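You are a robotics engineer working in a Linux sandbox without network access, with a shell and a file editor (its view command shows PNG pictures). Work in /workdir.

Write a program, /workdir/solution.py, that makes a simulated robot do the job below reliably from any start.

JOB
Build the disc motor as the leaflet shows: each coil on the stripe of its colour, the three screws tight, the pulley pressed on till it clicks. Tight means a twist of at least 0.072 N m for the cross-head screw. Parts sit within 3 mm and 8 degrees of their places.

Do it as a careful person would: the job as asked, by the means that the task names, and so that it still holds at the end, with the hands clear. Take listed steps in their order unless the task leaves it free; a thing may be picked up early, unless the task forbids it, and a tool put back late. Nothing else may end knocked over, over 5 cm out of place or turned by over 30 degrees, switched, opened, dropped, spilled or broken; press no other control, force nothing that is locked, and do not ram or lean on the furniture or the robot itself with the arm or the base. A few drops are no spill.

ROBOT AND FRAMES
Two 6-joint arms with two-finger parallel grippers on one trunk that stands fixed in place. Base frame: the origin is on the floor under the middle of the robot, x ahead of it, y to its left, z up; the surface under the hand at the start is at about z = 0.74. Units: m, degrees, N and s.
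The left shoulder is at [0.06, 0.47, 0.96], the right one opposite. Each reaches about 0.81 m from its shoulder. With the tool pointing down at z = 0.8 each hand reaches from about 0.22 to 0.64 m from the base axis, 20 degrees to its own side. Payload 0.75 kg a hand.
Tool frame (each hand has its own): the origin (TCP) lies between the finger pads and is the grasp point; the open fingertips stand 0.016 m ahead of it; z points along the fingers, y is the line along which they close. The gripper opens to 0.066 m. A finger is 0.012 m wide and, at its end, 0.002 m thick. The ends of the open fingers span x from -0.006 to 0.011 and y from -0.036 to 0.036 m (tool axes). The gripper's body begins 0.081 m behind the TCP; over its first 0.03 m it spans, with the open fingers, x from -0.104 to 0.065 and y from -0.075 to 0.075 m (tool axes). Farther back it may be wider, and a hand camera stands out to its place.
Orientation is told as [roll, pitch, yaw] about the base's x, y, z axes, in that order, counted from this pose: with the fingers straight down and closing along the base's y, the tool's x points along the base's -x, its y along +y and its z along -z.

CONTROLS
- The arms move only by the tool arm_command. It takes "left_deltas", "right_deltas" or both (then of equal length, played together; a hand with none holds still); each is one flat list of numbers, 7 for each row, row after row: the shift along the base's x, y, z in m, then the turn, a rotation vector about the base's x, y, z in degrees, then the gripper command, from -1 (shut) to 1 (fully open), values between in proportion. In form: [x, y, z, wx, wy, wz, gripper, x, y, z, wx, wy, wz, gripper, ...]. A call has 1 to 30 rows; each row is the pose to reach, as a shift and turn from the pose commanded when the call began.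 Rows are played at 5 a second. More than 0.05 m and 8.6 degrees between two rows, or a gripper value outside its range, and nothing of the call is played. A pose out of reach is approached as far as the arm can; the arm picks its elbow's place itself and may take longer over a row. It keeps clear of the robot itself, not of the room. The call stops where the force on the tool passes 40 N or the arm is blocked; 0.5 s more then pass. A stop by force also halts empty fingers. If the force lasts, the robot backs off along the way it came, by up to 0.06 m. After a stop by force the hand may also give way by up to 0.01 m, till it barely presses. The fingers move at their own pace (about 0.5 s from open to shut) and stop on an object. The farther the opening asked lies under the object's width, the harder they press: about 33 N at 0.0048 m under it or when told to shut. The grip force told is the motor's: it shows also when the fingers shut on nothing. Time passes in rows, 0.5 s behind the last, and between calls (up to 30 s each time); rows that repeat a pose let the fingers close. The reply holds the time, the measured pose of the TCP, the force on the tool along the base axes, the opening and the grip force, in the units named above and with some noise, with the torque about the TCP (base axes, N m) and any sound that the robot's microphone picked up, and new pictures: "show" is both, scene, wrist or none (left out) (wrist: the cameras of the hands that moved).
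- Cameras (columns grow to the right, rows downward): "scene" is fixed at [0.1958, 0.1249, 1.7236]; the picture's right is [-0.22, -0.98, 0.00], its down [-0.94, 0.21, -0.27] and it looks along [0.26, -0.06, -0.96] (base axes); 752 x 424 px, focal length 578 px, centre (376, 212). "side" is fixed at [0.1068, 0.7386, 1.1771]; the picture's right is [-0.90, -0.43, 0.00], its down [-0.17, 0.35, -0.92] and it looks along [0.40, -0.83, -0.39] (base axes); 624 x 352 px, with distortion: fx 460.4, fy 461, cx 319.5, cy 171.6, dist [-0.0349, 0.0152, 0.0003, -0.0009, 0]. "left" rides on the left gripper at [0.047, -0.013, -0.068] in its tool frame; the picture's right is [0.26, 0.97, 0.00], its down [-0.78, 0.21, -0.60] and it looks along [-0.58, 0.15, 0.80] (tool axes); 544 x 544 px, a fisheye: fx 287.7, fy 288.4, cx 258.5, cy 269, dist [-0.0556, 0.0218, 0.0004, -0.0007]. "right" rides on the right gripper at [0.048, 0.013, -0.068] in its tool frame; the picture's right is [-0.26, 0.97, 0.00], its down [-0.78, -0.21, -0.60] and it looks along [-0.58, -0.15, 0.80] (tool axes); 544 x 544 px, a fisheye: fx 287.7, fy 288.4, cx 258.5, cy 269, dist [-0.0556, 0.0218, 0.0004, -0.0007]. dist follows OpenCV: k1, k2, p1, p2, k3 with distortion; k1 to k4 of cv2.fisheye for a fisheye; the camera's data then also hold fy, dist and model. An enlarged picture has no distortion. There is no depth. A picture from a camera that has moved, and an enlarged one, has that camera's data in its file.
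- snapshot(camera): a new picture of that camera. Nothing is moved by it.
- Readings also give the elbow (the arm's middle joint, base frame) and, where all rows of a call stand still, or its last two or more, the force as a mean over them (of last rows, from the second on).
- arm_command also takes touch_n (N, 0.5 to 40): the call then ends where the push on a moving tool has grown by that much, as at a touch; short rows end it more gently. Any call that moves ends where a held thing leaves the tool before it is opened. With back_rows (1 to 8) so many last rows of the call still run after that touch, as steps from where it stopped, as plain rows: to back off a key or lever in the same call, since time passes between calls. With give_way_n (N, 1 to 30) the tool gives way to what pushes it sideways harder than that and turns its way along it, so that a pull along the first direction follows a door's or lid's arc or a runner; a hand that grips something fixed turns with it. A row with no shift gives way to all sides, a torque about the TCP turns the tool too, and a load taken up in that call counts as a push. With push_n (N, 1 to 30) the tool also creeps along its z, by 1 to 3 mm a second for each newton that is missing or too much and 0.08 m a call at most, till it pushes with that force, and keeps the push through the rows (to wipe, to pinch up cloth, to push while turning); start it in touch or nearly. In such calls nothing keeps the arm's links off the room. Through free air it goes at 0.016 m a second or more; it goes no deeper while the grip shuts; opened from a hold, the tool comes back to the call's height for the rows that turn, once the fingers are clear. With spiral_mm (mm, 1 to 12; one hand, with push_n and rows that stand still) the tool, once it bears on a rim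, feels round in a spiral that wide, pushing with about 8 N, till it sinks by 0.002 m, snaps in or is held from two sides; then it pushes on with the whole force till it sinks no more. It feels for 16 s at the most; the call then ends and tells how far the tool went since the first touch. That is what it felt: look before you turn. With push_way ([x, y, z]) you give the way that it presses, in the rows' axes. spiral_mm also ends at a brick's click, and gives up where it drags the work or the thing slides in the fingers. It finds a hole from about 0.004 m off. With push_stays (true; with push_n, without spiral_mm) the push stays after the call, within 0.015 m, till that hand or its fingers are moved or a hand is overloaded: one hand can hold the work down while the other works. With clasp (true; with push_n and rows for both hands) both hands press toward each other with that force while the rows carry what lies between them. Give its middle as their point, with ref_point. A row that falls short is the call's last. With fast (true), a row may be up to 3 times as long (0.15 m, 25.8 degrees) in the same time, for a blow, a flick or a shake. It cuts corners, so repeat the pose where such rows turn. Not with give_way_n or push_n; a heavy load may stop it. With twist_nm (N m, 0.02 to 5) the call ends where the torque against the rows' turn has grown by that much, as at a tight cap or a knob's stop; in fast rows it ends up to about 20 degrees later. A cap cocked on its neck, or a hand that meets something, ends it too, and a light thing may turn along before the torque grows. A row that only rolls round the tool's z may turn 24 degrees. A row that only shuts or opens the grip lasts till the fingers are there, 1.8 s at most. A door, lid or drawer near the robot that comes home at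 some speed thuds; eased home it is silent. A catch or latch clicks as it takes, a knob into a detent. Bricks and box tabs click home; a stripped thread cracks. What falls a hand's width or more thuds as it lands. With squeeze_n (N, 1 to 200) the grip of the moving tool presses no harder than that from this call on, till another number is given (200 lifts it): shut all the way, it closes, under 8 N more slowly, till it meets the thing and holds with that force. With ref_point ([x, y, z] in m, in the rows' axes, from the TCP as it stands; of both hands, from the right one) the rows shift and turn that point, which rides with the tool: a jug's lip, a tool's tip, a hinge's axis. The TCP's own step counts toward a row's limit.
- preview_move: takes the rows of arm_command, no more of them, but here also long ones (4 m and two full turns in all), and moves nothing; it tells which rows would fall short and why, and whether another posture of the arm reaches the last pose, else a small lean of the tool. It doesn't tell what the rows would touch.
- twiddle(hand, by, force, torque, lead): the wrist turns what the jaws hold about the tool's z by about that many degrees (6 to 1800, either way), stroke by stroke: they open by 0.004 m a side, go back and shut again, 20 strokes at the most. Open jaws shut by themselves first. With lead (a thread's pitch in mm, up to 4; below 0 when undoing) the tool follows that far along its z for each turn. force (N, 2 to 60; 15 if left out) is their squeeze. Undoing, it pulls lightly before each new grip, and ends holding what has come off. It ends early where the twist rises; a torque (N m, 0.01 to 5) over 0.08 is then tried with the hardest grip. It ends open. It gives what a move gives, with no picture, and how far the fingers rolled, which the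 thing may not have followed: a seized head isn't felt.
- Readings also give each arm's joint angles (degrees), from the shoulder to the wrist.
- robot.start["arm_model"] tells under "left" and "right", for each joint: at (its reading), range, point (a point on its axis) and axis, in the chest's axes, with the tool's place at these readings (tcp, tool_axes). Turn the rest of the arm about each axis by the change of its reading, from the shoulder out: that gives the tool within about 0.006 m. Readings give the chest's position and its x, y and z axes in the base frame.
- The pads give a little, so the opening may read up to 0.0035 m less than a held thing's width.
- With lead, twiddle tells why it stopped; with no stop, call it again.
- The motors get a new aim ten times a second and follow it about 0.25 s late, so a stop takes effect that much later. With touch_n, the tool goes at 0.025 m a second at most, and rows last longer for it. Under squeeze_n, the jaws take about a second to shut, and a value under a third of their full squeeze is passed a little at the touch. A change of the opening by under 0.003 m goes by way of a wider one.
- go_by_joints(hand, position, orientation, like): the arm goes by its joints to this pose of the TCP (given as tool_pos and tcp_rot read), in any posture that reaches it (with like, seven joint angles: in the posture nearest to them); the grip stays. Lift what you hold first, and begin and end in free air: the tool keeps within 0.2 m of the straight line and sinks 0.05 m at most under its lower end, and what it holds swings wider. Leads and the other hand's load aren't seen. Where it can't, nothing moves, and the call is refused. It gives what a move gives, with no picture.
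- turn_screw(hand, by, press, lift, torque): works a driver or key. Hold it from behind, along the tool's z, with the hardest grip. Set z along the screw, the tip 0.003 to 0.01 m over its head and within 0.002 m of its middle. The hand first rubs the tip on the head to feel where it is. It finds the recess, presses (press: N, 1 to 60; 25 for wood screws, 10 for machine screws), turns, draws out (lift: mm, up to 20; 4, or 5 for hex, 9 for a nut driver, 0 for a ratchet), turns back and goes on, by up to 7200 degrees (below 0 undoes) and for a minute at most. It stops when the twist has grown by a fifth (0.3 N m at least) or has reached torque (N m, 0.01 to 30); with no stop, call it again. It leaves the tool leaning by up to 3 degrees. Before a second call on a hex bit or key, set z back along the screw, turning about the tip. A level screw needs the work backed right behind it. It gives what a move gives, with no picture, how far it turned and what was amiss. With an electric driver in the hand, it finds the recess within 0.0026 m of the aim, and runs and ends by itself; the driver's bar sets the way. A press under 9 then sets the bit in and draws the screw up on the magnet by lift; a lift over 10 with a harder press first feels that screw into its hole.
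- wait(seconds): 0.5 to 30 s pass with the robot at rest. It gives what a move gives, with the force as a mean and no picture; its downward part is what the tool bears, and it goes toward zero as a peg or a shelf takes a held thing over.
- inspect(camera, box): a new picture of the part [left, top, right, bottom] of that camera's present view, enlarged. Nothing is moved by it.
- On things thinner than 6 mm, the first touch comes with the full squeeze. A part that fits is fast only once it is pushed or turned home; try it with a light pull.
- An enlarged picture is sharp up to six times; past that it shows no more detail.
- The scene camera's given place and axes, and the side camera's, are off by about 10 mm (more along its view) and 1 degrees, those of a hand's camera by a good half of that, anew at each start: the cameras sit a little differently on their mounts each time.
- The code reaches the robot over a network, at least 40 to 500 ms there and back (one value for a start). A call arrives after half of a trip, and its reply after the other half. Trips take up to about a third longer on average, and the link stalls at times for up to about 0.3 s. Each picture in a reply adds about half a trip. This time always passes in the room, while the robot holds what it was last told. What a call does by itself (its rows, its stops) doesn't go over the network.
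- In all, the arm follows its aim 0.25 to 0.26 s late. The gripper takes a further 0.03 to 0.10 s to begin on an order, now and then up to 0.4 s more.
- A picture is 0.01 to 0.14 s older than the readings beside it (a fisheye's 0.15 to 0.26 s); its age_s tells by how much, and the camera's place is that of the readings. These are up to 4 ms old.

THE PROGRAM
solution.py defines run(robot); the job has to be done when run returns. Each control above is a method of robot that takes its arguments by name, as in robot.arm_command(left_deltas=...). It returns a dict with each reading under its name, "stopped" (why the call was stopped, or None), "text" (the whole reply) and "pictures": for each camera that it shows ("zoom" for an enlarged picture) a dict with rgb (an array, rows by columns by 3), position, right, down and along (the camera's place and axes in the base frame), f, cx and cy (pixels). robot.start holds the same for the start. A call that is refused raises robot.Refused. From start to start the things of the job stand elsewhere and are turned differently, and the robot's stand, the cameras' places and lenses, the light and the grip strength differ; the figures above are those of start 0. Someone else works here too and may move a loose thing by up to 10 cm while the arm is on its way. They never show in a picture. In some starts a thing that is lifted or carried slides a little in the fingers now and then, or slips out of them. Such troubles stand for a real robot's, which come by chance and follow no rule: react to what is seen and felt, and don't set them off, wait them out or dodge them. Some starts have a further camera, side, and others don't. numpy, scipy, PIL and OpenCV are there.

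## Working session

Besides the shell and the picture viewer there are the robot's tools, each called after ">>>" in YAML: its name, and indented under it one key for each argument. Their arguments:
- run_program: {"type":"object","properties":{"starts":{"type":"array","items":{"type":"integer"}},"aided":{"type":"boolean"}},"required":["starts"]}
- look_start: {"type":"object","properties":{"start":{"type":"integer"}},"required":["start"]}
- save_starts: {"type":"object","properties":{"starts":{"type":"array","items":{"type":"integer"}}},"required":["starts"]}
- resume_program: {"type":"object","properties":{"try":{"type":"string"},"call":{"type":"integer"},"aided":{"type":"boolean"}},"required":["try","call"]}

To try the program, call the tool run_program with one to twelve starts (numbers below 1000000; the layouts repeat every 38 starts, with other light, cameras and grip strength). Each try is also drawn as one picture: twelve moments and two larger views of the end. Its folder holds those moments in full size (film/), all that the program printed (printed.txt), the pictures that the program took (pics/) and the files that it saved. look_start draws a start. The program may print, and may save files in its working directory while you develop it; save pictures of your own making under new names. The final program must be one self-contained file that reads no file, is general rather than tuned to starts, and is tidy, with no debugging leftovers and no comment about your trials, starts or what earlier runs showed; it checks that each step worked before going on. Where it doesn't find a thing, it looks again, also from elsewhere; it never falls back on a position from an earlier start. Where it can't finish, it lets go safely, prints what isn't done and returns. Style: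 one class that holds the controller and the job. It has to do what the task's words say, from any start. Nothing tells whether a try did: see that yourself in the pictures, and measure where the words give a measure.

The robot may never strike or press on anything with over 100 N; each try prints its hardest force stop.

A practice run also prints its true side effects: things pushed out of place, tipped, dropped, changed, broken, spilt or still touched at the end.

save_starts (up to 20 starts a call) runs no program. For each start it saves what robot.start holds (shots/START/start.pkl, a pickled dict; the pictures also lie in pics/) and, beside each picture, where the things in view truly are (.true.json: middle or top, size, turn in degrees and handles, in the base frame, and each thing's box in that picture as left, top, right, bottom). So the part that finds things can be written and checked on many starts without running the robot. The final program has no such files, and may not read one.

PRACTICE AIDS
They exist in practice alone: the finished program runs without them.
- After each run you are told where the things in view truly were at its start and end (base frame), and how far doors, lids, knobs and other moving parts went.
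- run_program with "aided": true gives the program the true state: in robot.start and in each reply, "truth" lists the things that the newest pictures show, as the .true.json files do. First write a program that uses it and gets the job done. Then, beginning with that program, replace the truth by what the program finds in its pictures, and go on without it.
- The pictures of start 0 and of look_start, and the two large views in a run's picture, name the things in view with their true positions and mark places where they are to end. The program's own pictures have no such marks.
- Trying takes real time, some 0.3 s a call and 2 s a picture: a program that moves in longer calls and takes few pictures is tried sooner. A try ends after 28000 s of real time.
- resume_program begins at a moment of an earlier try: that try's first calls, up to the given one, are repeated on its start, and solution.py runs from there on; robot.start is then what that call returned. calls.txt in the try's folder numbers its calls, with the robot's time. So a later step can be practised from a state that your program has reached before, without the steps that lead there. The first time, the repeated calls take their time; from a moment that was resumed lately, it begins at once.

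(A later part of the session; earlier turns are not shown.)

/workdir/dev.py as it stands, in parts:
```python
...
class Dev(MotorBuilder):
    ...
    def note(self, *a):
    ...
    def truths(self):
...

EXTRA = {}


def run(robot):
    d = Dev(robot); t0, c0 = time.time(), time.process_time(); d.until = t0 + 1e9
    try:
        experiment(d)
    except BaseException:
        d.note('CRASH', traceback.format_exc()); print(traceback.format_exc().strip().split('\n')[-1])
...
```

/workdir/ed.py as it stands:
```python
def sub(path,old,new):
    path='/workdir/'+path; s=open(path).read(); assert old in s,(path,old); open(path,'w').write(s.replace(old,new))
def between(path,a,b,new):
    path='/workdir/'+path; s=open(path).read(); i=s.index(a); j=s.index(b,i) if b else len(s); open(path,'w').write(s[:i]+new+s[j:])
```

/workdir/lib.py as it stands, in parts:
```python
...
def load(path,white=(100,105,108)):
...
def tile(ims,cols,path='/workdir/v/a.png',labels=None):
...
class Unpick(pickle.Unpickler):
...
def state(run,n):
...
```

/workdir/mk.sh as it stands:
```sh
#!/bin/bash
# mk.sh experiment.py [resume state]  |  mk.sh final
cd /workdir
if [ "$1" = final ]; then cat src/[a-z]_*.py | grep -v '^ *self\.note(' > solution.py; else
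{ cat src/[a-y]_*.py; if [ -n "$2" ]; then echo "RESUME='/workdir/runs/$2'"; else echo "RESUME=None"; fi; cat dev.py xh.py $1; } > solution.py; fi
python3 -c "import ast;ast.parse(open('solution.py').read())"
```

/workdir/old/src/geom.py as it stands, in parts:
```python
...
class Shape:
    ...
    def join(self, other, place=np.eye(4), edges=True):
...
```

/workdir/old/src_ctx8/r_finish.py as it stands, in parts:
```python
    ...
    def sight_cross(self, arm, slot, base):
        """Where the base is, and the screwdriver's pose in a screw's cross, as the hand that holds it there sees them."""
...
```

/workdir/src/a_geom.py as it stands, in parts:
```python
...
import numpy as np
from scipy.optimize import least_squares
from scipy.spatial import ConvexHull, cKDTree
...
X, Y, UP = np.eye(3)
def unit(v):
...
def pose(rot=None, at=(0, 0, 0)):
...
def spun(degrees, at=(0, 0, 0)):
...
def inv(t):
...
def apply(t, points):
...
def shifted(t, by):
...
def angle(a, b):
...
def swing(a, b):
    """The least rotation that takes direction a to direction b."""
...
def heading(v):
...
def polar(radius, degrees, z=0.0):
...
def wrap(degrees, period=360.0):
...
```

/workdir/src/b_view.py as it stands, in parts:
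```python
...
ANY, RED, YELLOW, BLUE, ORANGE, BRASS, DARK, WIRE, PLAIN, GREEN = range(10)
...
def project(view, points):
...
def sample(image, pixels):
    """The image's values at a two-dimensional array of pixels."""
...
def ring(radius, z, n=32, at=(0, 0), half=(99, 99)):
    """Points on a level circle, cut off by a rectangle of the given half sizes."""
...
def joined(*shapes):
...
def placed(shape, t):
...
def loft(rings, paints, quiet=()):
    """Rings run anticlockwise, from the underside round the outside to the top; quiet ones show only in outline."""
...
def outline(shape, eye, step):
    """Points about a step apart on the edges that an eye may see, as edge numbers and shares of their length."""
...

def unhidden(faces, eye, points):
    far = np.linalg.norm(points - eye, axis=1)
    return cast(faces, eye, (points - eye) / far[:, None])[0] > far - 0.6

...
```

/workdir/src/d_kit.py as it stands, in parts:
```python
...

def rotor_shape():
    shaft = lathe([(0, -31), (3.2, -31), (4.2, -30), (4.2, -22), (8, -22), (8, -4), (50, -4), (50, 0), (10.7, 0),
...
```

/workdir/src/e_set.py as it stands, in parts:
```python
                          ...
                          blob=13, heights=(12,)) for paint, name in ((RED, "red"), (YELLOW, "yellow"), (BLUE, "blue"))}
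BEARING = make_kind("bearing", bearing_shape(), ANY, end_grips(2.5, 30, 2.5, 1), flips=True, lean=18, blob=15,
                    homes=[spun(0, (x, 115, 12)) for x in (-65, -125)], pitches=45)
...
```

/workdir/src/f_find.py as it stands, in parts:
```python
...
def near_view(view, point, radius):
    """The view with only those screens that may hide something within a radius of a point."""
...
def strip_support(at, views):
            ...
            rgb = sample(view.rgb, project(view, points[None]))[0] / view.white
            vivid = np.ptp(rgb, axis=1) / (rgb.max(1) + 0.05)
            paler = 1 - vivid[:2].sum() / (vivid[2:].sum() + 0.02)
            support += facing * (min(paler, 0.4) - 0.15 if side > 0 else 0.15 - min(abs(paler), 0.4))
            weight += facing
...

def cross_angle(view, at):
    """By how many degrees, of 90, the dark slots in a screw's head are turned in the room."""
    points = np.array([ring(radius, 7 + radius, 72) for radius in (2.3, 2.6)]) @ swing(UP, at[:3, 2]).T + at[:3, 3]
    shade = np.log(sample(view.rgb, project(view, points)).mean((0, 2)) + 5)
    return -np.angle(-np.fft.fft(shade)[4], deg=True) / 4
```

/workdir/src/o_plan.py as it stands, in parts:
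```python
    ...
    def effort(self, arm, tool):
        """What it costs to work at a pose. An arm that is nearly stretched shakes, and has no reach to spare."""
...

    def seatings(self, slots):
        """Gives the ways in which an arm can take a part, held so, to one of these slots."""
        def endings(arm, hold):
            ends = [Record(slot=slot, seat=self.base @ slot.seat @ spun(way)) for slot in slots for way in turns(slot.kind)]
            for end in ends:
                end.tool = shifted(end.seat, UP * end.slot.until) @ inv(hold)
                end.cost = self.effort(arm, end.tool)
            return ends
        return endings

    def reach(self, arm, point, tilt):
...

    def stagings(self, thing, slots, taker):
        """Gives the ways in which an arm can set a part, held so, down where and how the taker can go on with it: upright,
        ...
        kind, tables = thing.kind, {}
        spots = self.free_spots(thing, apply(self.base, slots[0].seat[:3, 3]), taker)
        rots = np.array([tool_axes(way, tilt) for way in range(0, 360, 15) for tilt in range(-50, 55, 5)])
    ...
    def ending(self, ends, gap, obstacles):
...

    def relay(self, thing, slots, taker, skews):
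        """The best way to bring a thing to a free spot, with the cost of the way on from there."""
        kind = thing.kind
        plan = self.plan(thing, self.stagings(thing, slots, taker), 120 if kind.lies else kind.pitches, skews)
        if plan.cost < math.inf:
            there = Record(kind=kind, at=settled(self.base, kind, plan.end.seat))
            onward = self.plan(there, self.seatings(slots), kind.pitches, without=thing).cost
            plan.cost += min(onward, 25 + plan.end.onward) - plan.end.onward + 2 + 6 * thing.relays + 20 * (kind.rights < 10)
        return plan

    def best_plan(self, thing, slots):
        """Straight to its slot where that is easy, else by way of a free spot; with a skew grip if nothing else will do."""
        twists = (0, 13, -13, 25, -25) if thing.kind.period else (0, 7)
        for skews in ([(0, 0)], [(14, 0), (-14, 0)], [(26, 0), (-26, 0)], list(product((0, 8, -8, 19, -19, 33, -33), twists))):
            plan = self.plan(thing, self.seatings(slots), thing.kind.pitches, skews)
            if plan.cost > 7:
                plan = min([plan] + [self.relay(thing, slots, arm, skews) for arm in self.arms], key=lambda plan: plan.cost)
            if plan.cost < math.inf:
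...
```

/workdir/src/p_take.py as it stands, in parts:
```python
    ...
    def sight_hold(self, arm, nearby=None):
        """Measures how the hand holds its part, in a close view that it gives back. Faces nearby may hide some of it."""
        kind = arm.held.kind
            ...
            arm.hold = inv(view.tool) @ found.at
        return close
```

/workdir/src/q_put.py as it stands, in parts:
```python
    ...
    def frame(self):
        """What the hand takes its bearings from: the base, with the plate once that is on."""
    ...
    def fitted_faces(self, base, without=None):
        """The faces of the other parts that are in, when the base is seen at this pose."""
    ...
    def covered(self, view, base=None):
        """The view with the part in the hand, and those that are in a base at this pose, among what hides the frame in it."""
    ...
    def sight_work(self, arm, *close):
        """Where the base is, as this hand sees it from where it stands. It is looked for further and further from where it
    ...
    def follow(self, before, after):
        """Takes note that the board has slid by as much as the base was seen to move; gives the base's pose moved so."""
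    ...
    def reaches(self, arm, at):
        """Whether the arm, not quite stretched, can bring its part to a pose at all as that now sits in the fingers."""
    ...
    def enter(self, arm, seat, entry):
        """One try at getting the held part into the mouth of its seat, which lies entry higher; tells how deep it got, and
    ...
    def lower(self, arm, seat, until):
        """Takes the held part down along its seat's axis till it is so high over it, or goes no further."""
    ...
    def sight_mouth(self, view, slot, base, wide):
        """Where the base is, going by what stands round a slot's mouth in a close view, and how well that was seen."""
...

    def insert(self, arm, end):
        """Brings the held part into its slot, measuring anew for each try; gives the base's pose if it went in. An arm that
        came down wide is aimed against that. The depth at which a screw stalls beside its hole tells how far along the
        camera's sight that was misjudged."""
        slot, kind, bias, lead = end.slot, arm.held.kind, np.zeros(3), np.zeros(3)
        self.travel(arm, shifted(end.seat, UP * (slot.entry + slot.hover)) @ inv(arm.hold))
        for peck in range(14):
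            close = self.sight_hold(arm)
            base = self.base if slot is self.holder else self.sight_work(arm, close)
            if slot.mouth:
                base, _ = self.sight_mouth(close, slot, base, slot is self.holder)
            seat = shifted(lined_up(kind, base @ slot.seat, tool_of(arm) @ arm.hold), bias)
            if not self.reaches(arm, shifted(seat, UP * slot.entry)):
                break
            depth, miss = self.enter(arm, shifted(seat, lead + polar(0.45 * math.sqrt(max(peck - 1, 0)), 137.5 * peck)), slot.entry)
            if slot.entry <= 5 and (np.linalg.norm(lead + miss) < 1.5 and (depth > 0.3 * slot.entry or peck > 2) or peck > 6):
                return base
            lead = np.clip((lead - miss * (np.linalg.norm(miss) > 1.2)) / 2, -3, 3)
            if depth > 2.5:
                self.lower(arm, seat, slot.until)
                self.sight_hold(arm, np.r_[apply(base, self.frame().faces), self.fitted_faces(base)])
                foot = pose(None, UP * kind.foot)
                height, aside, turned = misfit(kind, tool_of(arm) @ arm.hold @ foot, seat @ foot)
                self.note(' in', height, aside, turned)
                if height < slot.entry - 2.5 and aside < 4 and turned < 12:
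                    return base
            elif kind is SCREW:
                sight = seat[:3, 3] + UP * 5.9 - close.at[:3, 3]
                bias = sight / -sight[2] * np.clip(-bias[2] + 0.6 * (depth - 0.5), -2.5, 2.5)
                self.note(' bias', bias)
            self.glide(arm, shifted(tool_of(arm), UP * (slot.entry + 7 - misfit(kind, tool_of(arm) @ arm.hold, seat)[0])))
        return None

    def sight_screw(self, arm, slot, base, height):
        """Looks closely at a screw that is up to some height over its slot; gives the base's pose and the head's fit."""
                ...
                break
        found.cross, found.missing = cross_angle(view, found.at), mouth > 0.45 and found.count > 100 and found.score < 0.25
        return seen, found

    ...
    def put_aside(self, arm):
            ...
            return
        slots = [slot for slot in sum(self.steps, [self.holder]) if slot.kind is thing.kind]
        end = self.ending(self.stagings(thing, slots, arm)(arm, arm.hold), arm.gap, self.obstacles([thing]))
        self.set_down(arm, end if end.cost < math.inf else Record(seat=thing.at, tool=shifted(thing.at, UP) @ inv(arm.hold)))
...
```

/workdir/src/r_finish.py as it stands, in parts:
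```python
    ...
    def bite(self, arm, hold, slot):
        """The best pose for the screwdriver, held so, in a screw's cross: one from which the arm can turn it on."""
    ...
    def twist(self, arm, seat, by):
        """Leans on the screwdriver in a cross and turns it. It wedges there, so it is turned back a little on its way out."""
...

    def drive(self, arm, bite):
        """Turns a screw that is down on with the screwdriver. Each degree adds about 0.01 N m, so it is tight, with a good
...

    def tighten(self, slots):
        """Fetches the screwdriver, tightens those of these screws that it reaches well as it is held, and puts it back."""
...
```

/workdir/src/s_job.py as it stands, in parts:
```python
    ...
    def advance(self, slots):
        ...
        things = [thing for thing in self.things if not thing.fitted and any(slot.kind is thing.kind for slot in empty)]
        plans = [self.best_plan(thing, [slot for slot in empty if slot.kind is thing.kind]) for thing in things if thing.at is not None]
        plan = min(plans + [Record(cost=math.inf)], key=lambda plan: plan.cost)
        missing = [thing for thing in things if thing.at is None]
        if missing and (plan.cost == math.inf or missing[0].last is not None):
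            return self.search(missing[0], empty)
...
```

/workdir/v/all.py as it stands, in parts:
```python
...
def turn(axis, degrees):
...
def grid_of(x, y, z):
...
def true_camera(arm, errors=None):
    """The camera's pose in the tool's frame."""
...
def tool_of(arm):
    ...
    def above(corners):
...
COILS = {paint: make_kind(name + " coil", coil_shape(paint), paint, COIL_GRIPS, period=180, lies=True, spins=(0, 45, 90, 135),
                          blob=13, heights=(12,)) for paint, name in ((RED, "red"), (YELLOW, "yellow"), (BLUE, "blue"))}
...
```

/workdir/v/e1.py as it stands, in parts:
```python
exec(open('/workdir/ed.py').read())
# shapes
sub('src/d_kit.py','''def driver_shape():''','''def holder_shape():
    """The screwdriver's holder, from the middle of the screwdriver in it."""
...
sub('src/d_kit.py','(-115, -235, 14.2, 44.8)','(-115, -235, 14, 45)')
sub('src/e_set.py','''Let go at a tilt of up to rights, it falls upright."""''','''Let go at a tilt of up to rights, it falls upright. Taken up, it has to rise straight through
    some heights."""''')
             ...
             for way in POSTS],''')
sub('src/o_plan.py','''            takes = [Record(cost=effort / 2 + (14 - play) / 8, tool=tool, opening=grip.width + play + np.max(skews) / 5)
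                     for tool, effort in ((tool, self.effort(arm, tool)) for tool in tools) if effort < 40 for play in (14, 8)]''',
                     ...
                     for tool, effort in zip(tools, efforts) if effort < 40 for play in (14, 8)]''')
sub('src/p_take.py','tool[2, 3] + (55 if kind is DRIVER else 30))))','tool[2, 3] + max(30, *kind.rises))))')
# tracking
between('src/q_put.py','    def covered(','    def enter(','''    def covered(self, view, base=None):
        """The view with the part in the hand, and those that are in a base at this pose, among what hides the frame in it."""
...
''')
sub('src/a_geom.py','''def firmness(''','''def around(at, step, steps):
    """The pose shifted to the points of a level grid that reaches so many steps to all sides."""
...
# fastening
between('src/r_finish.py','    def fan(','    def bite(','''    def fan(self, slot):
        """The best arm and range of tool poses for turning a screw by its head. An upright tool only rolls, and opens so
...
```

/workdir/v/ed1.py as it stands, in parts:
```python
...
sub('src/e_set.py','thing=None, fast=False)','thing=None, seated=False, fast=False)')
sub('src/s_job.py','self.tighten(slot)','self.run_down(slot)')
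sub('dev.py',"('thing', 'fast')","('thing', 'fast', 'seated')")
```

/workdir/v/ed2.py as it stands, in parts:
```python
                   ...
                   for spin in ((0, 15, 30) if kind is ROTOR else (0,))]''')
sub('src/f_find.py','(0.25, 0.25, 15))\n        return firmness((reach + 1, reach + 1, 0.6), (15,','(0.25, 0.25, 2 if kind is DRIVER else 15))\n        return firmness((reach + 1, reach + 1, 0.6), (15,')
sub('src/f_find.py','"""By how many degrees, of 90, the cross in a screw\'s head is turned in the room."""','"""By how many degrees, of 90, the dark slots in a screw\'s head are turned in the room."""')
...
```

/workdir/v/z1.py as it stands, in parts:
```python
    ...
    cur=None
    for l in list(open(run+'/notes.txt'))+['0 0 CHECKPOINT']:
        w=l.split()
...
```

```bash
cd /workdir; cat > v/ed3.py <<'E'
exec(open('/workdir/ed.py').read())
sub('src/a_geom.py','import least_squares','import least_squares, linear_sum_assignment')
sub('src/d_kit.py','''def rotor_shape():''','''def cross_shape():
    """The four wedges that leave a cross in a screw's head."""
    foot = np.array([(0.67, 0.67, 6.8), (2.85, 0.67, 6.8), (2.1, 2.1, 6.8), (0.67, 2.85, 6.8)])
    crest = np.c_[foot[:, :2], (7.45, 9.85, 9.85, 9.85)]
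    wedge = loft([foot, crest, np.tile(crest[::2].mean(0), (4, 1))], ANY)
    return joined(*(placed(wedge, spun(way)) for way in range(0, 360, 90)))


def rotor_shape():''')
sub('src/b_view.py','''def unhidden(faces, eye, points):''','''def unhidden(faces, eye, points, slack=0.6):''')
sub('src/b_view.py','''> far - 0.6''','''> far - slack''')
between('src/f_find.py','def cross_angle',None,'''def cross_angle(view, at):
    """By how many degrees, of 90, the cross in a screw's head is turned in the room, and how clearly that shows."""
    wedges, view, ways, scores = cross_shape(), near_view(view, apply(at, UP * 9), 4), np.arange(-45, 45, 1.5), []
    for way in ways:
        head = pose(swing(UP, at[:3, 2]), at[:3, 3]) @ spun(way)
        eye = apply(inv(head), view.at[:3, 3])
        edge, share = outline(wedges, eye, 0.15)
        along = wedges.ends[edge, 1] - wedges.ends[edge, 0]
        points = wedges.ends[edge, 0] + share[:, None] * along
        across = 0.18 * unit(np.cross(along, eye - points))
        shade = np.log(sample(view.rgb, project(view, apply(head, [points + across, points - across]))).mean(2) + 8)
        mouth = points + (eye - points) * (SCREW.top - points[:, 2:]) / (eye[2] - points[:, 2:])
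        seen = (np.hypot(*mouth.T[:2]) < 2.6) & unhidden(np.r_[wedges.faces, apply(inv(head), view.screens)], eye, points, 0.1)
        steps = abs(shade[0] - shade[1])[seen]
        scores.append((steps / (steps + 0.15)).sum() / max(len(steps), 60))
    best = np.argmax(scores)
    return ways[best], scores[best] - np.max(scores, where=abs(wrap(ways - ways[best], 90)) > 15, initial=0)


''')
# insertion
between('src/q_put.py','    def insert(self','    def sight_screw','''    def insert(self, arm, end):
        """Brings the held part into its slot, measuring anew for each try; gives the base's pose if it went in. An arm that
        came down wide is aimed against that. Later tries spiral out, at a narrow mouth mostly along the camera's sight."""
        slot, kind, lead = end.slot, arm.held.kind, np.zeros(3)
        self.travel(arm, shifted(end.seat, UP * (slot.entry + slot.hover)) @ inv(arm.hold))
        for peck in range(14):
            close, _ = self.sight_hold(arm)
            base = self.base if slot is self.holder else self.sight_work(arm, close)
            spiral = polar(0.45 * math.sqrt(max(peck - 1, 0)), 137.5 * peck)
            if slot.mouth:
                base, _ = self.sight_mouth(close, slot, base, slot is self.holder)
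                sight = unit((end.seat - close.at)[:3, 3] * (1, 1, 0))
                spiral += 1.3 * (spiral @ sight) * sight
            seat = lined_up(kind, base @ slot.seat, tool_of(arm) @ arm.hold)
            if not self.reaches(arm, shifted(seat, UP * slot.entry)):
                break
            depth, miss = self.enter(arm, shifted(seat, lead + spiral), slot.entry)
            if slot.entry <= 5 and (np.linalg.norm(lead + miss) < 1.5 and (depth > 0.3 * slot.entry or peck > 2) or peck > 6):
                return base
            lead = np.clip((lead - miss * (np.linalg.norm(miss) > 1.2)) / 2, -3, 3)
            if depth > (1.5 if kind is SCREW else 2.5):
                self.lower(arm, seat, slot.until)
                self.sight_hold(arm, np.r_[apply(base, self.frame().faces), self.fitted_faces(base)])
                foot = pose(None, UP * kind.foot)
                height, aside, turned = misfit(kind, tool_of(arm) @ arm.hold @ foot, seat @ foot)
                self.note(' in', height, aside, turned)
                if height < slot.entry - (4 if slot.mouth else 2.5) and aside < 3.3 and turned < 12:
                    return base
            self.glide(arm, shifted(tool_of(arm), UP * max(3, slot.entry + 7 - misfit(kind, tool_of(arm) @ arm.hold, seat)[0])))
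            if depth < -8:
                break
        return None

''')
sub('src/q_put.py','''        found.cross, found.missing = cross_angle(view, found.at), mouth > 0.45 and found.count > 100 and found.score < 0.25
''','''        found.cross, found.clarity = cross_angle(self.covered(view), found.at)
        found.missing = mouth > 0.45 and found.count > 100 and found.score < 0.25
        self.note(' xs', found.cross, found.clarity, old_cross(view, found.at), 90 - angle(view.at[:3, 3] - found.at[:3, 3], UP))
''')
sub('src/q_put.py','''        self.sight_hold(arm)
        end = self.ending(plan.endings(arm, arm.hold), arm.gap, self.obstacles([thing]))
''','''        if not self.sight_hold(arm)[1]:
            raise RuntimeError("the %s can't be made out in the fingers" % thing.kind.name)
        end = self.ending(plan.endings(arm, arm.hold), arm.gap, self.obstacles([thing]))
''')
sub('src/p_take.py','''        """Measures how the hand holds its part, in a close view that it gives back. Faces nearby may hide some of it."""''',
'''        """Measures how the hand holds its part, of which faces nearby may hide some. Gives the close view, and whether the
        part was made out in it."""''')
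sub('src/p_take.py','''        return close
''','''        return close, found.score > 0.25
''')
between('src/r_finish.py','    def drive(self','    def tighten','''    def sight_cross(self, arm, slot, base, aside):
        """Looks at a screw past the screwdriver's tip, and takes that further aside while the cross doesn't show clearly."""
        for again in range(3):
            if again:
                self.glide(arm, shifted(tool_of(arm), aside / 2 + UP * 3))
            self.sight_hold(arm)
            seen, found = self.sight_screw(arm, slot, base, 0)
            if found.score > 0.35 and found.clarity > 0.08 - 0.03 * again:
                return seen, found
        raise RuntimeError("%s can't be made out" % slot.name)

    def drive(self, arm, bite):
        """Turns a screw that is down on with the screwdriver. Each degree adds about 0.01 N m, so it is tight, with a good
        margin, once its cross is seen to have gone round by 15."""
        aside = 7 * unit((bite.seat[:3, 3] - apply(bite.tool, true_camera(arm)[:3, 3])) * (1, 1, 0))
        self.travel(arm, shifted(bite.tool, UP * 18 + aside))
        slot, base, spin = bite.slot, self.sight_work(arm), heading(bite.seat[:3, 0])
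        for attempt in range(6):
            seen, found = self.sight_cross(arm, slot, base, aside)
            base = self.follow(base, seen)
            slot.turned += wrap(slot.cross - found.cross - 20, 90) + 20 if slot.bitten else 0
            slot.cross, slot.fast = found.cross, slot.turned > 15
            self.note(' cross', found.cross, slot.turned, self.truths())
            seat = spun(spin + wrap(slot.cross - spin + 15, 90) - 15, apply(found.at, UP * 6.5) - UP * DRIVER.foot)
            if slot.fast or attempt == 5 or not self.reaches(arm, seat):
                return
            self.enter(arm, shifted(seat, polar(0.6 * math.sqrt(max(attempt - 1, 0)), 137.5 * attempt)), 5.3)
            slot.bitten = True
            self.twist(arm, seat, 37 - max(slot.turned, 0))
            self.glide(arm, spun(spin, seat[:3, 3] + UP * 18 + aside) @ inv(arm.hold), 25)

''')
sub('src/s_job.py','''        plans = [self.best_plan(thing, [slot for slot in empty if slot.kind is thing.kind]) for thing in things if thing.at is not None]
        plan = min(plans + [Record(cost=math.inf)], key=lambda plan: plan.cost)
        missing = [thing for thing in things if thing.at is None]
''','''        plan, missing = self.next_plan(things, empty), [thing for thing in things if thing.at is None]
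''')
sub('src/o_plan.py','''            if plan.cost < math.inf:
                break
        return plan
''','''            if plan.cost < math.inf:
                break
        return plan

    def next_plan(self, things, slots):
        """Shares the things out among the slots at the least cost in all, and gives the easiest of those plans."""
        plans = np.array([[self.best_plan(thing, slot) if slot.kind is thing.kind and thing.at is not None else Record(cost=math.inf)
                           for slot in slots] for thing in things])
        chosen = linear_sum_assignment([[min(plan.cost, 1000) for plan in row] for row in plans])
        return min(plans[chosen], key=lambda plan: plan.cost)
''')
sub('src/o_plan.py','''    def seatings(self, slots):
        """Gives the ways in which an arm can take a part, held so, to one of these slots."""
        def endings(arm, hold):
            ends = [Record(slot=slot, seat=self.base @ slot.seat @ spun(way)) for slot in slots for way in turns(slot.kind)]''','''    def seatings(self, slot):
        """Gives the ways in which an arm can take a part, held so, to a slot."""
        def endings(arm, hold):
            ends = [Record(slot=slot, seat=self.base @ slot.seat @ spun(way)) for way in turns(slot.kind)]''')
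for a,b in (('def stagings(self, thing, slots,','def stagings(self, thing, slot,'),('slots[0].seat[:3, 3]), taker','slot.seat[:3, 3]), taker'),('def relay(self, thing, slots,','def relay(self, thing, slot,'),('self.stagings(thing, slots,','self.stagings(thing, slot,'),('self.seatings(slots)','self.seatings(slot)'),('def best_plan(self, thing, slots)','def best_plan(self, thing, slot)'),('self.relay(thing, slots,','self.relay(thing, slot,')): sub('src/o_plan.py',a,b)
sub('src/q_put.py','''        slots = [slot for slot in sum(self.steps, [self.holder]) if slot.kind is thing.kind]
        end = self.ending(self.stagings(thing, slots, arm)''','''        slot = next(slot for slot in sum(self.steps, [self.holder]) if slot.kind is thing.kind)
        end = self.ending(self.stagings(thing, slot, arm)''')
sub('dev.py','''EXTRA = {}
''','''EXTRA = {}


def old_cross(view, at):
    points = np.array([ring(radius, 7 + radius, 72) for radius in (2.3, 2.6)]) @ swing(UP, at[:3, 2]).T + at[:3, 3]
    shade = np.log(sample(view.rgb, project(view, points)).mean((0, 2)) + 5)
    return -np.angle(-np.fft.fft(shade)[4], deg=True) / 4
''')
E
python3 v/ed3.py && ./mk.sh x15.py; cat v/mock.py; cat > v/z2.py <<'E'
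exec(open('/workdir/lib.py').read())
H=pickle.load(open('/workdir/v/heads.pkl','rb')); t=time.time()
for h in H: print(h.n,h.old,h.true,np.array(cross_angle(h.v,h.at)),[round(cross_angle(h.v,shifted(h.at,polar(.2,w)))[0]) for w in (0,90,180,270)])
print((time.time()-t)/90)
E
python3 v/z2.py
```

```text
"""Smoke test: an ideal robot, and vision that believes its guesses.  mock.py RUN STATE [final]"""
exec(open('/workdir/lib.py').read())
import traceback
run,n=sys.argv[1],int(sys.argv[2]); d=state(run,n); quiet=len(sys.argv)<4
folder=sorted(glob.glob('/workdir/runs/'+run+'*'),key=len)[0]
pic0=pickle.load(open(folder+'/pic0.pkl','rb'))
vars(d).update({k:v for k,v in dict(leeway=0.0).items() if k not in vars(d)})
for old,new in zip(sum(d.steps,[]),sum(leaflet_steps(d.stripes),[])): vars(old).update({k:v for k,v in vars(new).items() if k not in ('thing','fast','cross','bitten','turned','run')})
for a in d.arms: a.angles=[0]*7
class Mock:
    class Refused(Exception): pass
    def __init__(s): s.start=dict(pictures=pic0); s.pose={a.hand:a.aim.copy() for a in d.arms}; s.open={a.hand:66. for a in d.arms}; s.t=0; s.calls=0; s.pics=0
    def reply(s,**k):
        r=dict(stopped=None,text='a click' if WHERE[0]=='press' else '',time_s=s.t,**k); s.calls+=1
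        for a in d.arms:
            h=a.hand; q=joints(a,s.pose[h]); q=q-(joints(a,aim_for(a,q))-q); T=frames(a,q)[0]
            r.update({h+'_tool_pos':T[:3,3]/1000,h+'_tcp_rot':Rotation.from_matrix(T[:3,:3]@FINGERS_DOWN).as_euler('xyz',degrees=True),h+'_finger_gap':max(s.open[h],WIDTH[0])/1000,h+'_wrist_force':[0,0,0],h+'_wrist_torque':[0,0,0],h+'_finger_force':0,h+'_joint angles':[0]*7})
        return r
    def arm_command(s,left_deltas=None,right_deltas=None,**k):
        h='left' if left_deltas else 'right'; rows=np.reshape(left_deltas or right_deltas,(-1,7)); json.dumps([left_deltas,right_deltas,k]); assert 1<=len(rows)<=30
        assert np.linalg.norm(np.diff(np.r_[np.zeros((1,3)),rows[:,:3]],axis=0),axis=1).max()<0.05
        s.pose[h]=nudge(s.pose[h],np.r_[rows[-1,:3]*1000,np.radians(rows[-1,3:6])]); s.open[h]=(rows[-1,6]+1)*33; s.t+=len(rows)*.2+.8
        return s.reply()
    def go_by_joints(s,hand,position,orientation,like):
        s.pose[hand]=pose(Rotation.from_euler('xyz',orientation,degrees=True).as_matrix()@FINGERS_DOWN,np.array(position)*1000); return s.reply()
    def picture(s,camera):
        a=[a for a in d.arms if a.hand==camera][0]; T=a.read@a.camera; s.pics+=1; s.t+=.5
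        return {**pic0[camera],'position':T[:3,3]/1000,'right':T[:3,0],'down':T[:3,1],'along':T[:3,2]}
    def snapshot(s,camera): return s.reply(pictures={camera:s.picture(camera)})
    def inspect(s,camera,box): json.dumps(box); return s.reply(pictures={'zoom':s.picture(camera)})
WHERE,WIDTH,CROSS=[''],[9.],[0.]
def fit(shape,guess,views,firm,searches,count=200,prior=None): return Record(at=guess,score=0.8,count=300,info=np.eye(6))
def likeness(*a): return 0.8
def strip_support(*a): return 0.
def cross_angle(*a): return wrap(CROSS[0],90)
def wrapm(name,before):
    f=getattr(MotorBuilder,name)
    def g(self,*a,**k):
        before(*a,**k); WHERE[0]=name; r=f(self,*a,**k); WHERE[0]=''; return r
    setattr(MotorBuilder,name,g)
wrapm('take',lambda p:WIDTH.__setitem__(0,p.grip.width-1)); wrapm('run_down',lambda *a:WIDTH.__setitem__(0,8.)); wrapm('press',lambda *a:0); wrapm('twist',lambda *a:CROSS.__setitem__(0,CROSS[0]-25))
RUN=[0]
def strk(fan,at,a,b,opening,**k):
    if opening==0:
        by=min(a-b,2180-RUN[0]); RUN[0]+=by; CROSS[0]-=by
wrapm('stroke',strk); wrapm('fan',lambda *a:RUN.__setitem__(0,0))
call=MotorBuilder.call
def call2(self,name,**k): self.reply=call(self,name,**k); return self.reply
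MotorBuilder.call=call2; MotorBuilder.truths=lambda s:''
adv=MotorBuilder.advance
def adv2(self,slots):
    try: adv(self,slots)
    except Exception as e:
        if not isinstance(e,RuntimeError): traceback.print_exc(); sys.exit()
        raise
MotorBuilder.advance=adv2
if quiet: d.note=lambda *a:print(*a) if 'PLAN' in str(a[0]) and os.environ.get('P') else None
d.robot=Mock(); t0=time.process_time()
for k in eval(os.environ.get('STEPS','range(8)')): d.complete(d.steps[k]); print('step',k,'robot %.0f calls %d pics %d cpu %.0f'%(d.robot.t,d.robot.calls,d.robot.pics,time.process_time()-t0),flush=True)
d.complete([d.holder]); d.withdraw()
912 27.31 None [28.5   0.21] [28, 33, 28, 24]
1121 31.63 None [27.    0.23] [27, 27, 28, 27]
1134 -6.38 5.0 [1.5  0.17] [-3, 4, 0, 2]
1010 11.18 None [10.5   0.22] [12, 15, 10, 6]
1139 17.58 None [9.   0.18] [10, 9, 6, 10]
1150 -28.52 -9.0 [-12.    0.2] [-6, -10, -15, -10]
1107 -21.06 None [-15.     0.21] [-18, -14, -15, -20]
1155 7.28 None [-16.5    0.15] [-14, -18, -20, -14]
1167 -8.68 -20.0 [-22.5   0.2] [-26, -26, -20, -20]
594 29.96 None [0.   0.01] [-32, -32, -2, 12]
841 25.97 None [28.5   0.07] [33, 24, 28, 33]
854 0.49 4.0 [-1.5   0.22] [0, -4, -2, 2]
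737 37.04 None [42.    0.01] [-45, 42, 6, 6]
859 -3.25 None [37.5   0.03] [-30, 38, 36, -32]
871 21.83 41.0 [-45.   0.] [-45, 9, 10, -45]
828 -23.27 None [-19.5    0.25] [-21, -18, -21, -22]
876 -19.37 None [-22.5   0.3] [-21, -24, -24, -20]
886 42.41 -42.0 [42.    0.25] [40, 44, 40, 42]
0.05067458417680529
```

```bash
cd /workdir; sed -i 's/^def cross_angle(\*a): return wrap(CROSS\[0\],90)/def cross_angle(*a): return wrap(CROSS[0],90),.2\ndef old_cross(*a): return 0./' v/mock.py; (P=1 STEPS='[5,6,7]' python3 v/mock.py 037_start49 530 > v/m1.txt 2>&1 &) ; cat > v/z3.py <<'E'
exec(open('/workdir/lib.py').read())
old=strip_support
def new(at, views):
    support, weight = 0.0, 0.3
    for view, side in product(views, (1, -1)):
        facing = unit(view.at[:3, 3] - at[:3, 3]) @ at[:3, 2] * side
        points = apply(at, grid_of(np.array([-8.5, 0, 8.5]), np.array([-8.5, 0, 8.5]), 9.3 * side)).reshape(9, 3)[[1, 7, 3, 5]]
        if facing > 0.2 and unhidden(view.screens, view.at[:3, 3], points).all():
            rgb = sample(view.rgb, project(view, points[None]))[0] / view.white
            hues = (rgb - rgb.mean(1, keepdims=True)) / (rgb.max(1, keepdims=True) + 0.05)
            strip, flange = hues[:2].sum(0), hues[2:].sum(0)
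            paler = (flange - strip) @ flange / (flange @ flange + 0.002)
            support += facing * (np.clip(paler, -1, 0.4) - 0.15 if side > 0 else 0.15 - min(abs(paler), 0.4))
            weight += facing
    return support / weight
ims=[];lab=[];seen=set();cnt=[0,0]
for run in sorted(glob.glob('/workdir/runs/037_start*')):
    N=[l.split() for l in open(run+'/notes.txt')]
    cps=[int(w[0]) for w in N if len(w)>2 and w[2]=='CHECKPOINT']
    ly=[int(w[0]) for w in N if len(w)>4 and w[2]=='PLAN' and w[4]=='coil' and 60<int(w[w.index('tilt')+1])]
    use=sorted({cps[0]}|{next(c for c in cps if c>n) for n in ly})
    for n in use:
        d=state(run.split('/')[-1],n)
        for i,t in enumerate(d.things):
            if t.kind.paint in COILS and t.at is not None and t.views and not t.fitted:
                key=(run,i,t.views[-1].n,len(t.views))
                if key in seen: continue
                seen.add(key)
                W=[t.at@pose(turn(X,f)@turn(UP,s)) for f in (0,180) for s in (0,90)]
                a,b=(np.array([f(w,t.views) for w in W]) for f in (old,new)); cnt[int(a.argmax()==b.argmax())]+=1
                if a.argmax()!=b.argmax() or abs(t.at[2,2])<.5: print(run[-3:],n,i,t.kind.name,round(t.at[2,2],1),a,b,'DIFF'*int(a.argmax()!=b.argmax()))
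print(cnt)
E
time python3 v/z3.py; cat v/m1.txt | cut -c1-200
```

```text
143 55 7 yellow coil 0.0 [ 0.08  0.06 -0.14 -0.06] [ 0.07  0.07 -0.16 -0.07] DIFF
143 281 7 yellow coil 0.0 [ 0.14 -0.21 -0.16 -0.15] [ 0.16  0.16 -0.17 -0.16] DIFF
t41 488 6 red coil -0.0 [0. 0. 0. 0.] [0. 0. 0. 0.] 
t41 488 9 red coil 0.0 [ 0.05  0.06 -0.05 -0.13] [-0.16 -0.16  0.16  0.16] DIFF
t41 491 9 red coil -0.0 [ 0.02 -0.07 -0.04  0.  ] [ 0.14  0.14 -0.17 -0.14] DIFF
t41 494 9 red coil 0.0 [ 0.01  0.03 -0.01 -0.09] [-0.19 -0.18  0.18  0.18] DIFF
t41 497 9 red coil -0.0 [ 0.01 -0.07 -0.04  0.01] [ 0.16  0.16 -0.2  -0.16] DIFF
t41 500 9 red coil 0.0 [-0.01  0.03 -0.   -0.09] [-0.2  -0.18  0.18  0.18] DIFF
t41 503 9 red coil -0.0 [ 0.03 -0.06 -0.07 -0.  ] [ 0.14  0.15 -0.2  -0.15] DIFF
t41 506 9 red coil 0.0 [ 0.01  0.03 -0.01 -0.07] [-0.2  -0.18  0.18  0.18] DIFF
t41 509 9 red coil -0.0 [ 0.04 -0.06 -0.07 -0.02] [ 0.15  0.15 -0.2  -0.15] DIFF
t41 512 9 red coil 0.0 [-0.01  0.02  0.   -0.09] [-0.2  -0.19  0.19  0.19] DIFF
t41 515 9 red coil -0.0 [-0.06  0.03 -0.01 -0.06] [ 0.15  0.15 -0.15 -0.2 ] DIFF
t41 544 6 red coil -0.0 [0. 0. 0. 0.] [0. 0. 0. 0.] 
t41 544 9 red coil -1.0 [ 0.1   0.08 -0.12 -0.08] [ 0.1   0.1  -0.13 -0.1 ] DIFF
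t41 547 6 red coil -0.0 [0. 0. 0. 0.] [0. 0. 0. 0.] 
t41 550 6 red coil 0.0 [0. 0. 0. 0.] [0. 0. 0. 0.] 
t46 55 6 red coil -0.0 [ 0.08  0.07 -0.13 -0.11] [ 0.07  0.07 -0.14 -0.12] DIFF
[14, 75]
real	0m3.501s
user	0m3.035s
sys	0m0.399s
```

```bash
cd /workdir; python3 - <<'E'
exec(open('/workdir/ed.py').read())
sub('v/z3.py','''            strip, flange = hues[:2].sum(0), hues[2:].sum(0)
            paler = (flange - strip) @ flange / (flange @ flange + 0.002)
''','''            vivid = np.maximum(hues @ unit(hues.sum(0)), 0)
            paler = 1 - vivid[:2].sum() / (vivid[2:].sum() + 0.02)
''')
E
python3 v/z3.py; cat v/m1.txt | cut -c1-200
```

```text
143 55 7 yellow coil 0.0 [ 0.08  0.06 -0.14 -0.06] [ 0.08  0.06 -0.14 -0.06] 
143 281 7 yellow coil 0.0 [ 0.14 -0.21 -0.16 -0.15] [ 0.16 -0.39 -0.17 -0.15] 
t41 488 6 red coil -0.0 [0. 0. 0. 0.] [0. 0. 0. 0.] 
t41 488 9 red coil 0.0 [ 0.05  0.06 -0.05 -0.13] [-0.16 -0.16  0.16 -0.74] DIFF
t41 491 9 red coil -0.0 [ 0.02 -0.07 -0.04  0.  ] [ 0.15 -0.47 -0.17 -0.14] 
t41 494 9 red coil 0.0 [ 0.01  0.03 -0.01 -0.09] [-0.18 -0.18  0.18 -0.66] DIFF
t41 497 9 red coil -0.0 [ 0.01 -0.07 -0.04  0.01] [ 0.17 -0.53 -0.19 -0.15] 
t41 500 9 red coil 0.0 [-0.01  0.03 -0.   -0.09] [-0.2  -0.18  0.19 -0.65] DIFF
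t41 503 9 red coil -0.0 [ 0.03 -0.06 -0.07 -0.  ] [ 0.15 -0.45 -0.19 -0.14] 
t41 506 9 red coil 0.0 [ 0.01  0.03 -0.01 -0.07] [-0.19 -0.18  0.19 -0.64] DIFF
t41 509 9 red coil -0.0 [ 0.04 -0.06 -0.07 -0.02] [ 0.16 -0.44 -0.19 -0.14] 
t41 512 9 red coil 0.0 [-0.01  0.02  0.   -0.09] [-0.19 -0.18  0.19 -0.64] DIFF
t41 515 9 red coil -0.0 [-0.06  0.03 -0.01 -0.06] [-0.45  0.16 -0.14 -0.19] 
t41 544 6 red coil -0.0 [0. 0. 0. 0.] [0. 0. 0. 0.] 
t41 547 6 red coil -0.0 [0. 0. 0. 0.] [0. 0. 0. 0.] 
t41 550 6 red coil 0.0 [0. 0. 0. 0.] [0. 0. 0. 0.] 
t46 55 6 red coil -0.0 [ 0.08  0.07 -0.13 -0.11] [ 0.08  0.07 -0.13 -0.11] 
[5, 84]
```

```bash
cd /workdir; python3 - <<'E'
exec(open('/workdir/ed.py').read())
sub('src/f_find.py','''            vivid = np.ptp(rgb, axis=1) / (rgb.max(1) + 0.05)
''','''            hues = (rgb - rgb.mean(1, keepdims=True)) / (rgb.max(1, keepdims=True) + 0.05)
            vivid = np.maximum(hues @ unit(hues.sum(0)), 0)
''')
sub('src/f_find.py','(min(paler, 0.4) - 0.15 if','(np.clip(paler, -0.5, 0.4) - 0.15 if')
sub('src/e_set.py','flips=True, lean=18, blob=15,','flips=True, lies=True, lean=18, blob=15,')
E
sleep 20; cat v/m1.txt | cut -c1-200; ls runs/037_start46/state_* | sort -t_ -k3 -n | head -3; time P=1 STEPS='[0,1,2,3,4]' python3 v/mock.py 037_start46 55 | cut -c1-200
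```

```text
runs/037_start46/state_55.pkl
runs/037_start46/state_79.pkl
runs/037_start46/state_107.pkl
PLAN bearing right 1.9696674372127108 [-125.  115.   13.] tilt 0 w 30 [ 61. -24.  46.  -2.  57.   3.] [ 45. -28.  52.  -5.  54.  15.] the lower bearing
step 0 robot 27 calls 19 pics 5 cpu 4
PLAN blue coil right 0.22637257218567494 [ -50. -163.   10.] tilt 0 w 23.8 [ 34. -45.  87.  -2.  46. -16.] [ 46. -29.  53.  -1.  65. -76.] the blue coil at 210 degrees
PLAN red coil left 5.6606779623788634 [117. 324.   2.] tilt 0 w 23.8 [-26. -26.  53.  14.  52. -40.] [-53. -46.  91.   1.  37.   9.] [-145.  180.   10.]
PLAN red coil right 3.1672720551843785 [-145.  180.    9.] tilt 0 w 26 [ 70. -18.  39. -21.  50.  46.] [ 41. -27.  52.  23.  49. -64.] the red coil at 90 degrees
PLAN yellow coil left 6.6130311259525385 [173. 253.   0.] tilt 0 w 23.8 [-30. -17.  40.  19.  42. -31.] [-49. -47.  92. -15.  35.  54.] [-145.  180.   12.]
PLAN yellow coil right 2.168635275095749 [-145.  180.    9.] tilt 0 w 23.8 [ 62. -20.  42.  15.  46. -41.] [ 38. -34.  66.  14.  34. -35.] the yellow coil at 330 degrees
PLAN blue coil left 7.979143374145552 [ 49. 229.  10.] tilt 0 w 26 [-34. -21.  40.   3.  72. -87.] [-53. -42.  81.   3.  52.   7.] [-145.  180.    9.]
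PLAN blue coil right 4.957863968057744 [-145.  180.    9.] tilt 0 w 27.9 [ 63. -22.  45.  10.  42. -27.] [ 50. -22.  41. -26.  58.  69.] the blue coil at 30 degrees
PLAN yellow coil left 12.449313320973804 [119. 126.   6.] tilt 25 w 23.8 [-43. -13.  31.  27.  44. 131.] [-38. -23.  57. -32.  88. -41.] [-145.  180.   12.]
PLAN yellow coil right 3.645951618061405 [-145.  180.    9.] tilt 0 w 27.9 [ 65. -19.  38.  -1.  49.  -4.] [ 42. -29.  54.  20.  57. -81.] the yellow coil at 150 degrees
PLAN red coil right 44.62132151445455 [136. -51.   5.] tilt 90 w 27.9 [  37.  -14.   33.  -18.   49. -135.] [  3. -30.  65.  -1.  79.  -1.] [  15. -380.    5.]
PLAN red coil right 15.744783827246287 [  15. -380.    5.] tilt 89 w 27.9 [  3. -49. 100.  -2.  27.   1.] [ -5. -22.  58.  27.  94.  29.] [  -5. -340.    6.]
PLAN red coil right 0.27966799411457244 [  -5. -340.    0.] tilt 0 w 23.8 [  7. -47.  95.   6.  40. -87.] [ 43. -30.  54.  -5.  61.  42.] the red coil at 270 degrees
step 1 robot 401 calls 254 pics 53 cpu 106
PLAN rotor left 5.069062693349456 [-74. 310.  22.] tilt 0 w 7.6 [-20. -38.  73. -28.  84. 139.] [-51. -26.  45. -10.  33.  19.] the rotor
step 2 robot 438 calls 277 pics 59 cpu 111
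PLAN sleeve left 6.137567968075755 [100. 266.   6.] tilt 0 w 18 [-18. -25.  57. -40.  51.  90.] [-54. -22.  39.  10.  40. -12.] the sleeve
step 3 robot 471 calls 302 pics 65 cpu 114
PLAN plate right 0.07338214773626098 [  25. -190.   14.] tilt 0 w 15.8 [ 22. -44.  86.   3.  43. -43.] [ 43. -36.  58.   0.  61. -20.] the plate
step 4 robot 502 calls 323 pics 70 cpu 115
real	1m55.757s
user	1m54.502s
sys	0m0.748s
```

```bash
cd /workdir; ps aux | grep mock | head; cat v/m1.txt | cut -c1-200
```

```text
agent     2816  0.0  0.0   4320  2620 ?        S    11:57   0:00 grep mock
PLAN screw right 0.09688317734451385 [-188.  -68.    2.] tilt 0 w 9.2 [ 57. -48.  96.  -6.  41. -39.] [ 44. -38.  61.  -7.  66. -34.] the screw at 240 degrees
PLAN screw right 1.344488166933072 [ -83. -137.    9.] tilt 0 w 9.2 [ 32. -46.  92.  18.  45. -98.] [ 51. -32.  52.  -5.  53. -13.] the screw at 120 degrees
PLAN screw left 12.025875938688799 [123.  44.   1.] tilt 0 w 9.2 [-43. -11.  35.   1.  15.  -2.] [-45. -20.  41. -28.  23.  35.] the screw at 0 degrees
PLAN driver right 2.42852249585198 35.5 [   5.  -81.  137.   20.   44. -120.] 19.999999999999993
step 5 robot 759 calls 402 pics 92 cpu 68
PLAN bearing right 0.4871085041775972 [-65. 115.  13.] tilt 0 w 30 [ 63. -38.  75. -10.  56. -13.] [ 47. -53.  88. -11.  58.  45.] the upper bearing
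step 6 robot 793 calls 426 pics 98 cpu 72
PLAN pulley left 9.181386427964735 [-168.  165.    0.] tilt 0 w 32 [-74. -30.  60.  -1.  64. -31.] [-69. -30.  57.   1.  62.   6.] [-105.  160.    9.]
PLAN pulley right 0.08068794932421217 [-105.  160.    8.] tilt 0 w 32 [ 69. -34.  68. -10.  59.  -6.] [ 47. -54.  87. -10.  60.   0.] the pulley
step 7 robot 867 calls 477 pics 109 cpu 84
```

```bash
cd /workdir; cat > v/z4.py <<'E'
exec(open('/workdir/lib.py').read())
R=[]
for run in sorted(glob.glob('/workdir/runs/03[457]_start*')):
    L=Record(**Unpick(open(run+'/log.pkl','rb')).load()); V={s['n']:s for s in L.shots}; cur=None
    for l in list(open(run+'/notes.txt')):
        w=l.split()
        if len(w)<3: continue
        if w[2]=='PLAN': cur=dict(run=run[-3:],n=w[0],overs=0,cost=float(w[5]),hand=w[4]) if w[3]=='screw' else None
        if not cur: continue
        if w[2]=='hold': last=int(w[0])
        if w[2]=='over':
            if not cur['overs']:
                v=V[last]; cur['el']=round(90-angle(v['at'][:3,3]-apply(v['tool']@v['hold'],-UP*10),UP)); R.append(cur)
            cur['overs']+=1
R.sort(key=lambda c:c['el'])
print(' '.join('%d:%d%s'%(c['el'],c['overs'],c['hand'][0]) for c in R))
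R.sort(key=lambda c:c['cost'])
print(' '.join('%.0f:%d'%(c['cost'],c['overs']) for c in R))
d=state('037_start49',530)
T=[t for t in d.things if t.kind is SCREW]
for t in T:
    t0=time.time(); P=[d.best_plan(t,s) for s in d.steps[5]]; print([(round(p.cost,1),p.arm.hand,bool(p.end.slot)) for p in P],time.time()-t0)
E
python3 v/z4.py
```

```text
19:11l 27:6l 29:7l 29:3l 36:1r 36:3r 37:7r 38:1r 38:1r 41:1r 41:1r 42:1r 43:1l 43:1r 44:1r 44:1r 44:1l 45:1r 45:1r 46:1r 46:2r 46:1r 46:1r 47:1r 47:1r 48:1r 49:1r 49:1r 49:1r 50:1r 50:1r 50:1r 50:1r 52:1r 52:1r 52:1r 52:1r 52:1r 53:1r 53:1r 53:1r 53:2r 54:1l 54:1r 54:1r 54:1r 54:1r 54:2r 54:1r 54:1r 55:1r 55:1r 55:1r 55:1r 55:1r 55:1r 56:1r 56:1l 57:2r 57:1r 58:1r 58:1r 58:1r 58:1r 58:1r 59:1r 59:1r 59:1r 59:1r 61:1l 62:1r 62:1r 63:1r 63:1r 63:1r 64:1r 65:1r 65:1r 65:1r 65:4r 65:1r 65:1r 66:1r 66:2r 66:2r 66:1r 66:1r 67:1r 67:1r 67:1r 67:1r 67:1r 67:1r 67:1r 67:1r 68:1r 68:1r 68:1r 69:1r 73:1r 76:1r 81:1r 84:2r
0:1 0:1 0:1 0:4 0:1 0:1 0:2 0:1 0:1 0:1 0:1 0:1 0:1 0:1 0:1 0:1 0:1 0:1 0:1 0:1 0:1 0:1 0:1 0:1 0:1 0:2 0:1 0:1 0:1 0:1 0:1 0:1 0:1 0:1 0:1 0:1 0:1 0:1 1:2 1:1 1:1 1:1 1:1 1:1 1:1 1:1 1:1 1:1 1:1 1:1 1:1 1:1 1:1 1:1 1:1 1:1 1:1 1:1 1:1 1:1 1:1 1:1 1:1 1:1 1:1 1:2 1:2 1:1 1:1 1:1 2:1 2:1 2:1 2:2 2:1 2:1 2:1 2:1 2:1 2:1 2:1 2:1 2:1 2:1 2:1 2:1 2:1 3:1 3:1 3:1 3:1 3:1 4:1 4:1 4:2 5:7 5:3 5:1 6:1 8:3 8:7 8:6 12:11
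[(np.float64(12.0), 'left', True), (np.float64(11.3), 'left', True), (np.float64(11.8), 'left', True)] 18.916253328323364
[(np.float64(2.4), 'right', True), (np.float64(1.3), 'right', True), (np.float64(0.1), 'right', True)] 1.9218337535858154
[(np.float64(2.4), 'right', True), (np.float64(1.4), 'right', True), (np.float64(0.1), 'right', True)] 2.270620107650757
```

```bash
cd /workdir; python3 - <<'E'
exec(open('/workdir/ed.py').read())
sub('src/o_plan.py','''        """Gives the ways in which an arm can take a part, held so, to a slot."""''','''        """Gives the ways in which an arm can take a part, held so, to a slot. A narrow mouth should be seen from above."""''')
sub('src/o_plan.py','''                end.cost = self.effort(arm, end.tool)
''','''                end.cost = self.effort(arm, end.tool)
                if slot.mouth and end.cost < math.inf:
                    end.cost += (max(0, angle(apply(end.tool, arm.camera[:3, 3]) - end.seat[:3, 3], UP) - 52) / 5) ** 2
''')
E
cat > v/z5.py <<'E'
exec(open('/workdir/lib.py').read())
for run,n in (('037_start49',585),('037_start52',479),('034_start34',434),('035_start64',344),('035_start47',363))[int(sys.argv[1])::2]:
  d=state(run,n); d.leeway=0
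  for t in [t for t in d.things if t.kind is SCREW and not t.fitted and t.at is not None]:
    t0=time.time(); P=[d.best_plan(t,s) for s in d.steps[5]]
    print(run,(inv(d.base)@t.at)[:3,3].round(),round(t.at[2,2],1),[(int(p.cost),p.arm.hand,bool(p.end.slot),int(90-angle(apply(p.end.tool,p.arm.camera[:3,3])-p.end.seat[:3,3],UP)),int(p.take.cost),int(p.end.cost)) for p in P],int(time.time()-t0),flush=True)
E
python3 v/z5.py 0 > v/m1.txt & python3 v/z5.py 1; wait; cat v/m1.txt
```

```text
037_start52 [132. 165.   1.] 1.0 [(9, 'left', True, 75, 2, 5), (3, 'left', True, 38, 1, 1), (8, 'left', True, 78, 1, 5)] 12
035_start64 [ -42. -152.    9.] 1.0 [(1, 'right', True, 47, 0, 1), (0, 'right', True, 51, 0, 0), (0, 'right', True, 64, 0, 0)] 2
035_start64 [ 130. -120.    0.] 1.0 [(1, 'right', True, 43, 0, 0), (1, 'right', True, 47, 0, 0), (0, 'right', True, 51, 0, 0)] 2
035_start64 [ -1. -96.   9.] 1.0 [(1, 'right', True, 47, 0, 1), (0, 'right', True, 51, 0, 0), (0, 'right', True, 64, 0, 0)] 2
037_start49 [123.  44.   1.] 1.0 [(24, 'left', True, 20, 4, 17), (24, 'left', True, 20, 5, 17), (24, 'left', True, 20, 4, 17)] 23
034_start34 [97. 51.  9.] 1.0 [(9, 'left', True, 75, 2, 5), (6, 'left', True, 34, 2, 3), (8, 'left', True, 78, 2, 5)] 21
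035_start47 [ -42. -242.    9.] 1.0 [(5, 'right', True, 34, 1, 3), (4, 'right', True, 38, 0, 3), (1, 'right', True, 51, 0, 0)] 2
```

```bash
cd /workdir; rm -f STOP; ./mk.sh x15.py; cp -r src old/src_run038; P=1 STEPS='[5]' python3 v/mock.py 037_start52 479 | cut -c1-160
```

```text
PLAN screw left 9.269959838018917 [132. 165.   1.] tilt 0 w 9.2 [-25. -17.  47. -52.  39. -98.] [ -45.  -18.   34.  -19.   32. -151.] the screw at 0 degrees
PLAN driver right 2.5624947479706788 35.5 [ 31. -80. 134. -23.  49. 134.] 19.999999999999993
step 5 robot 716 calls 361 pics 80 cpu 38
```

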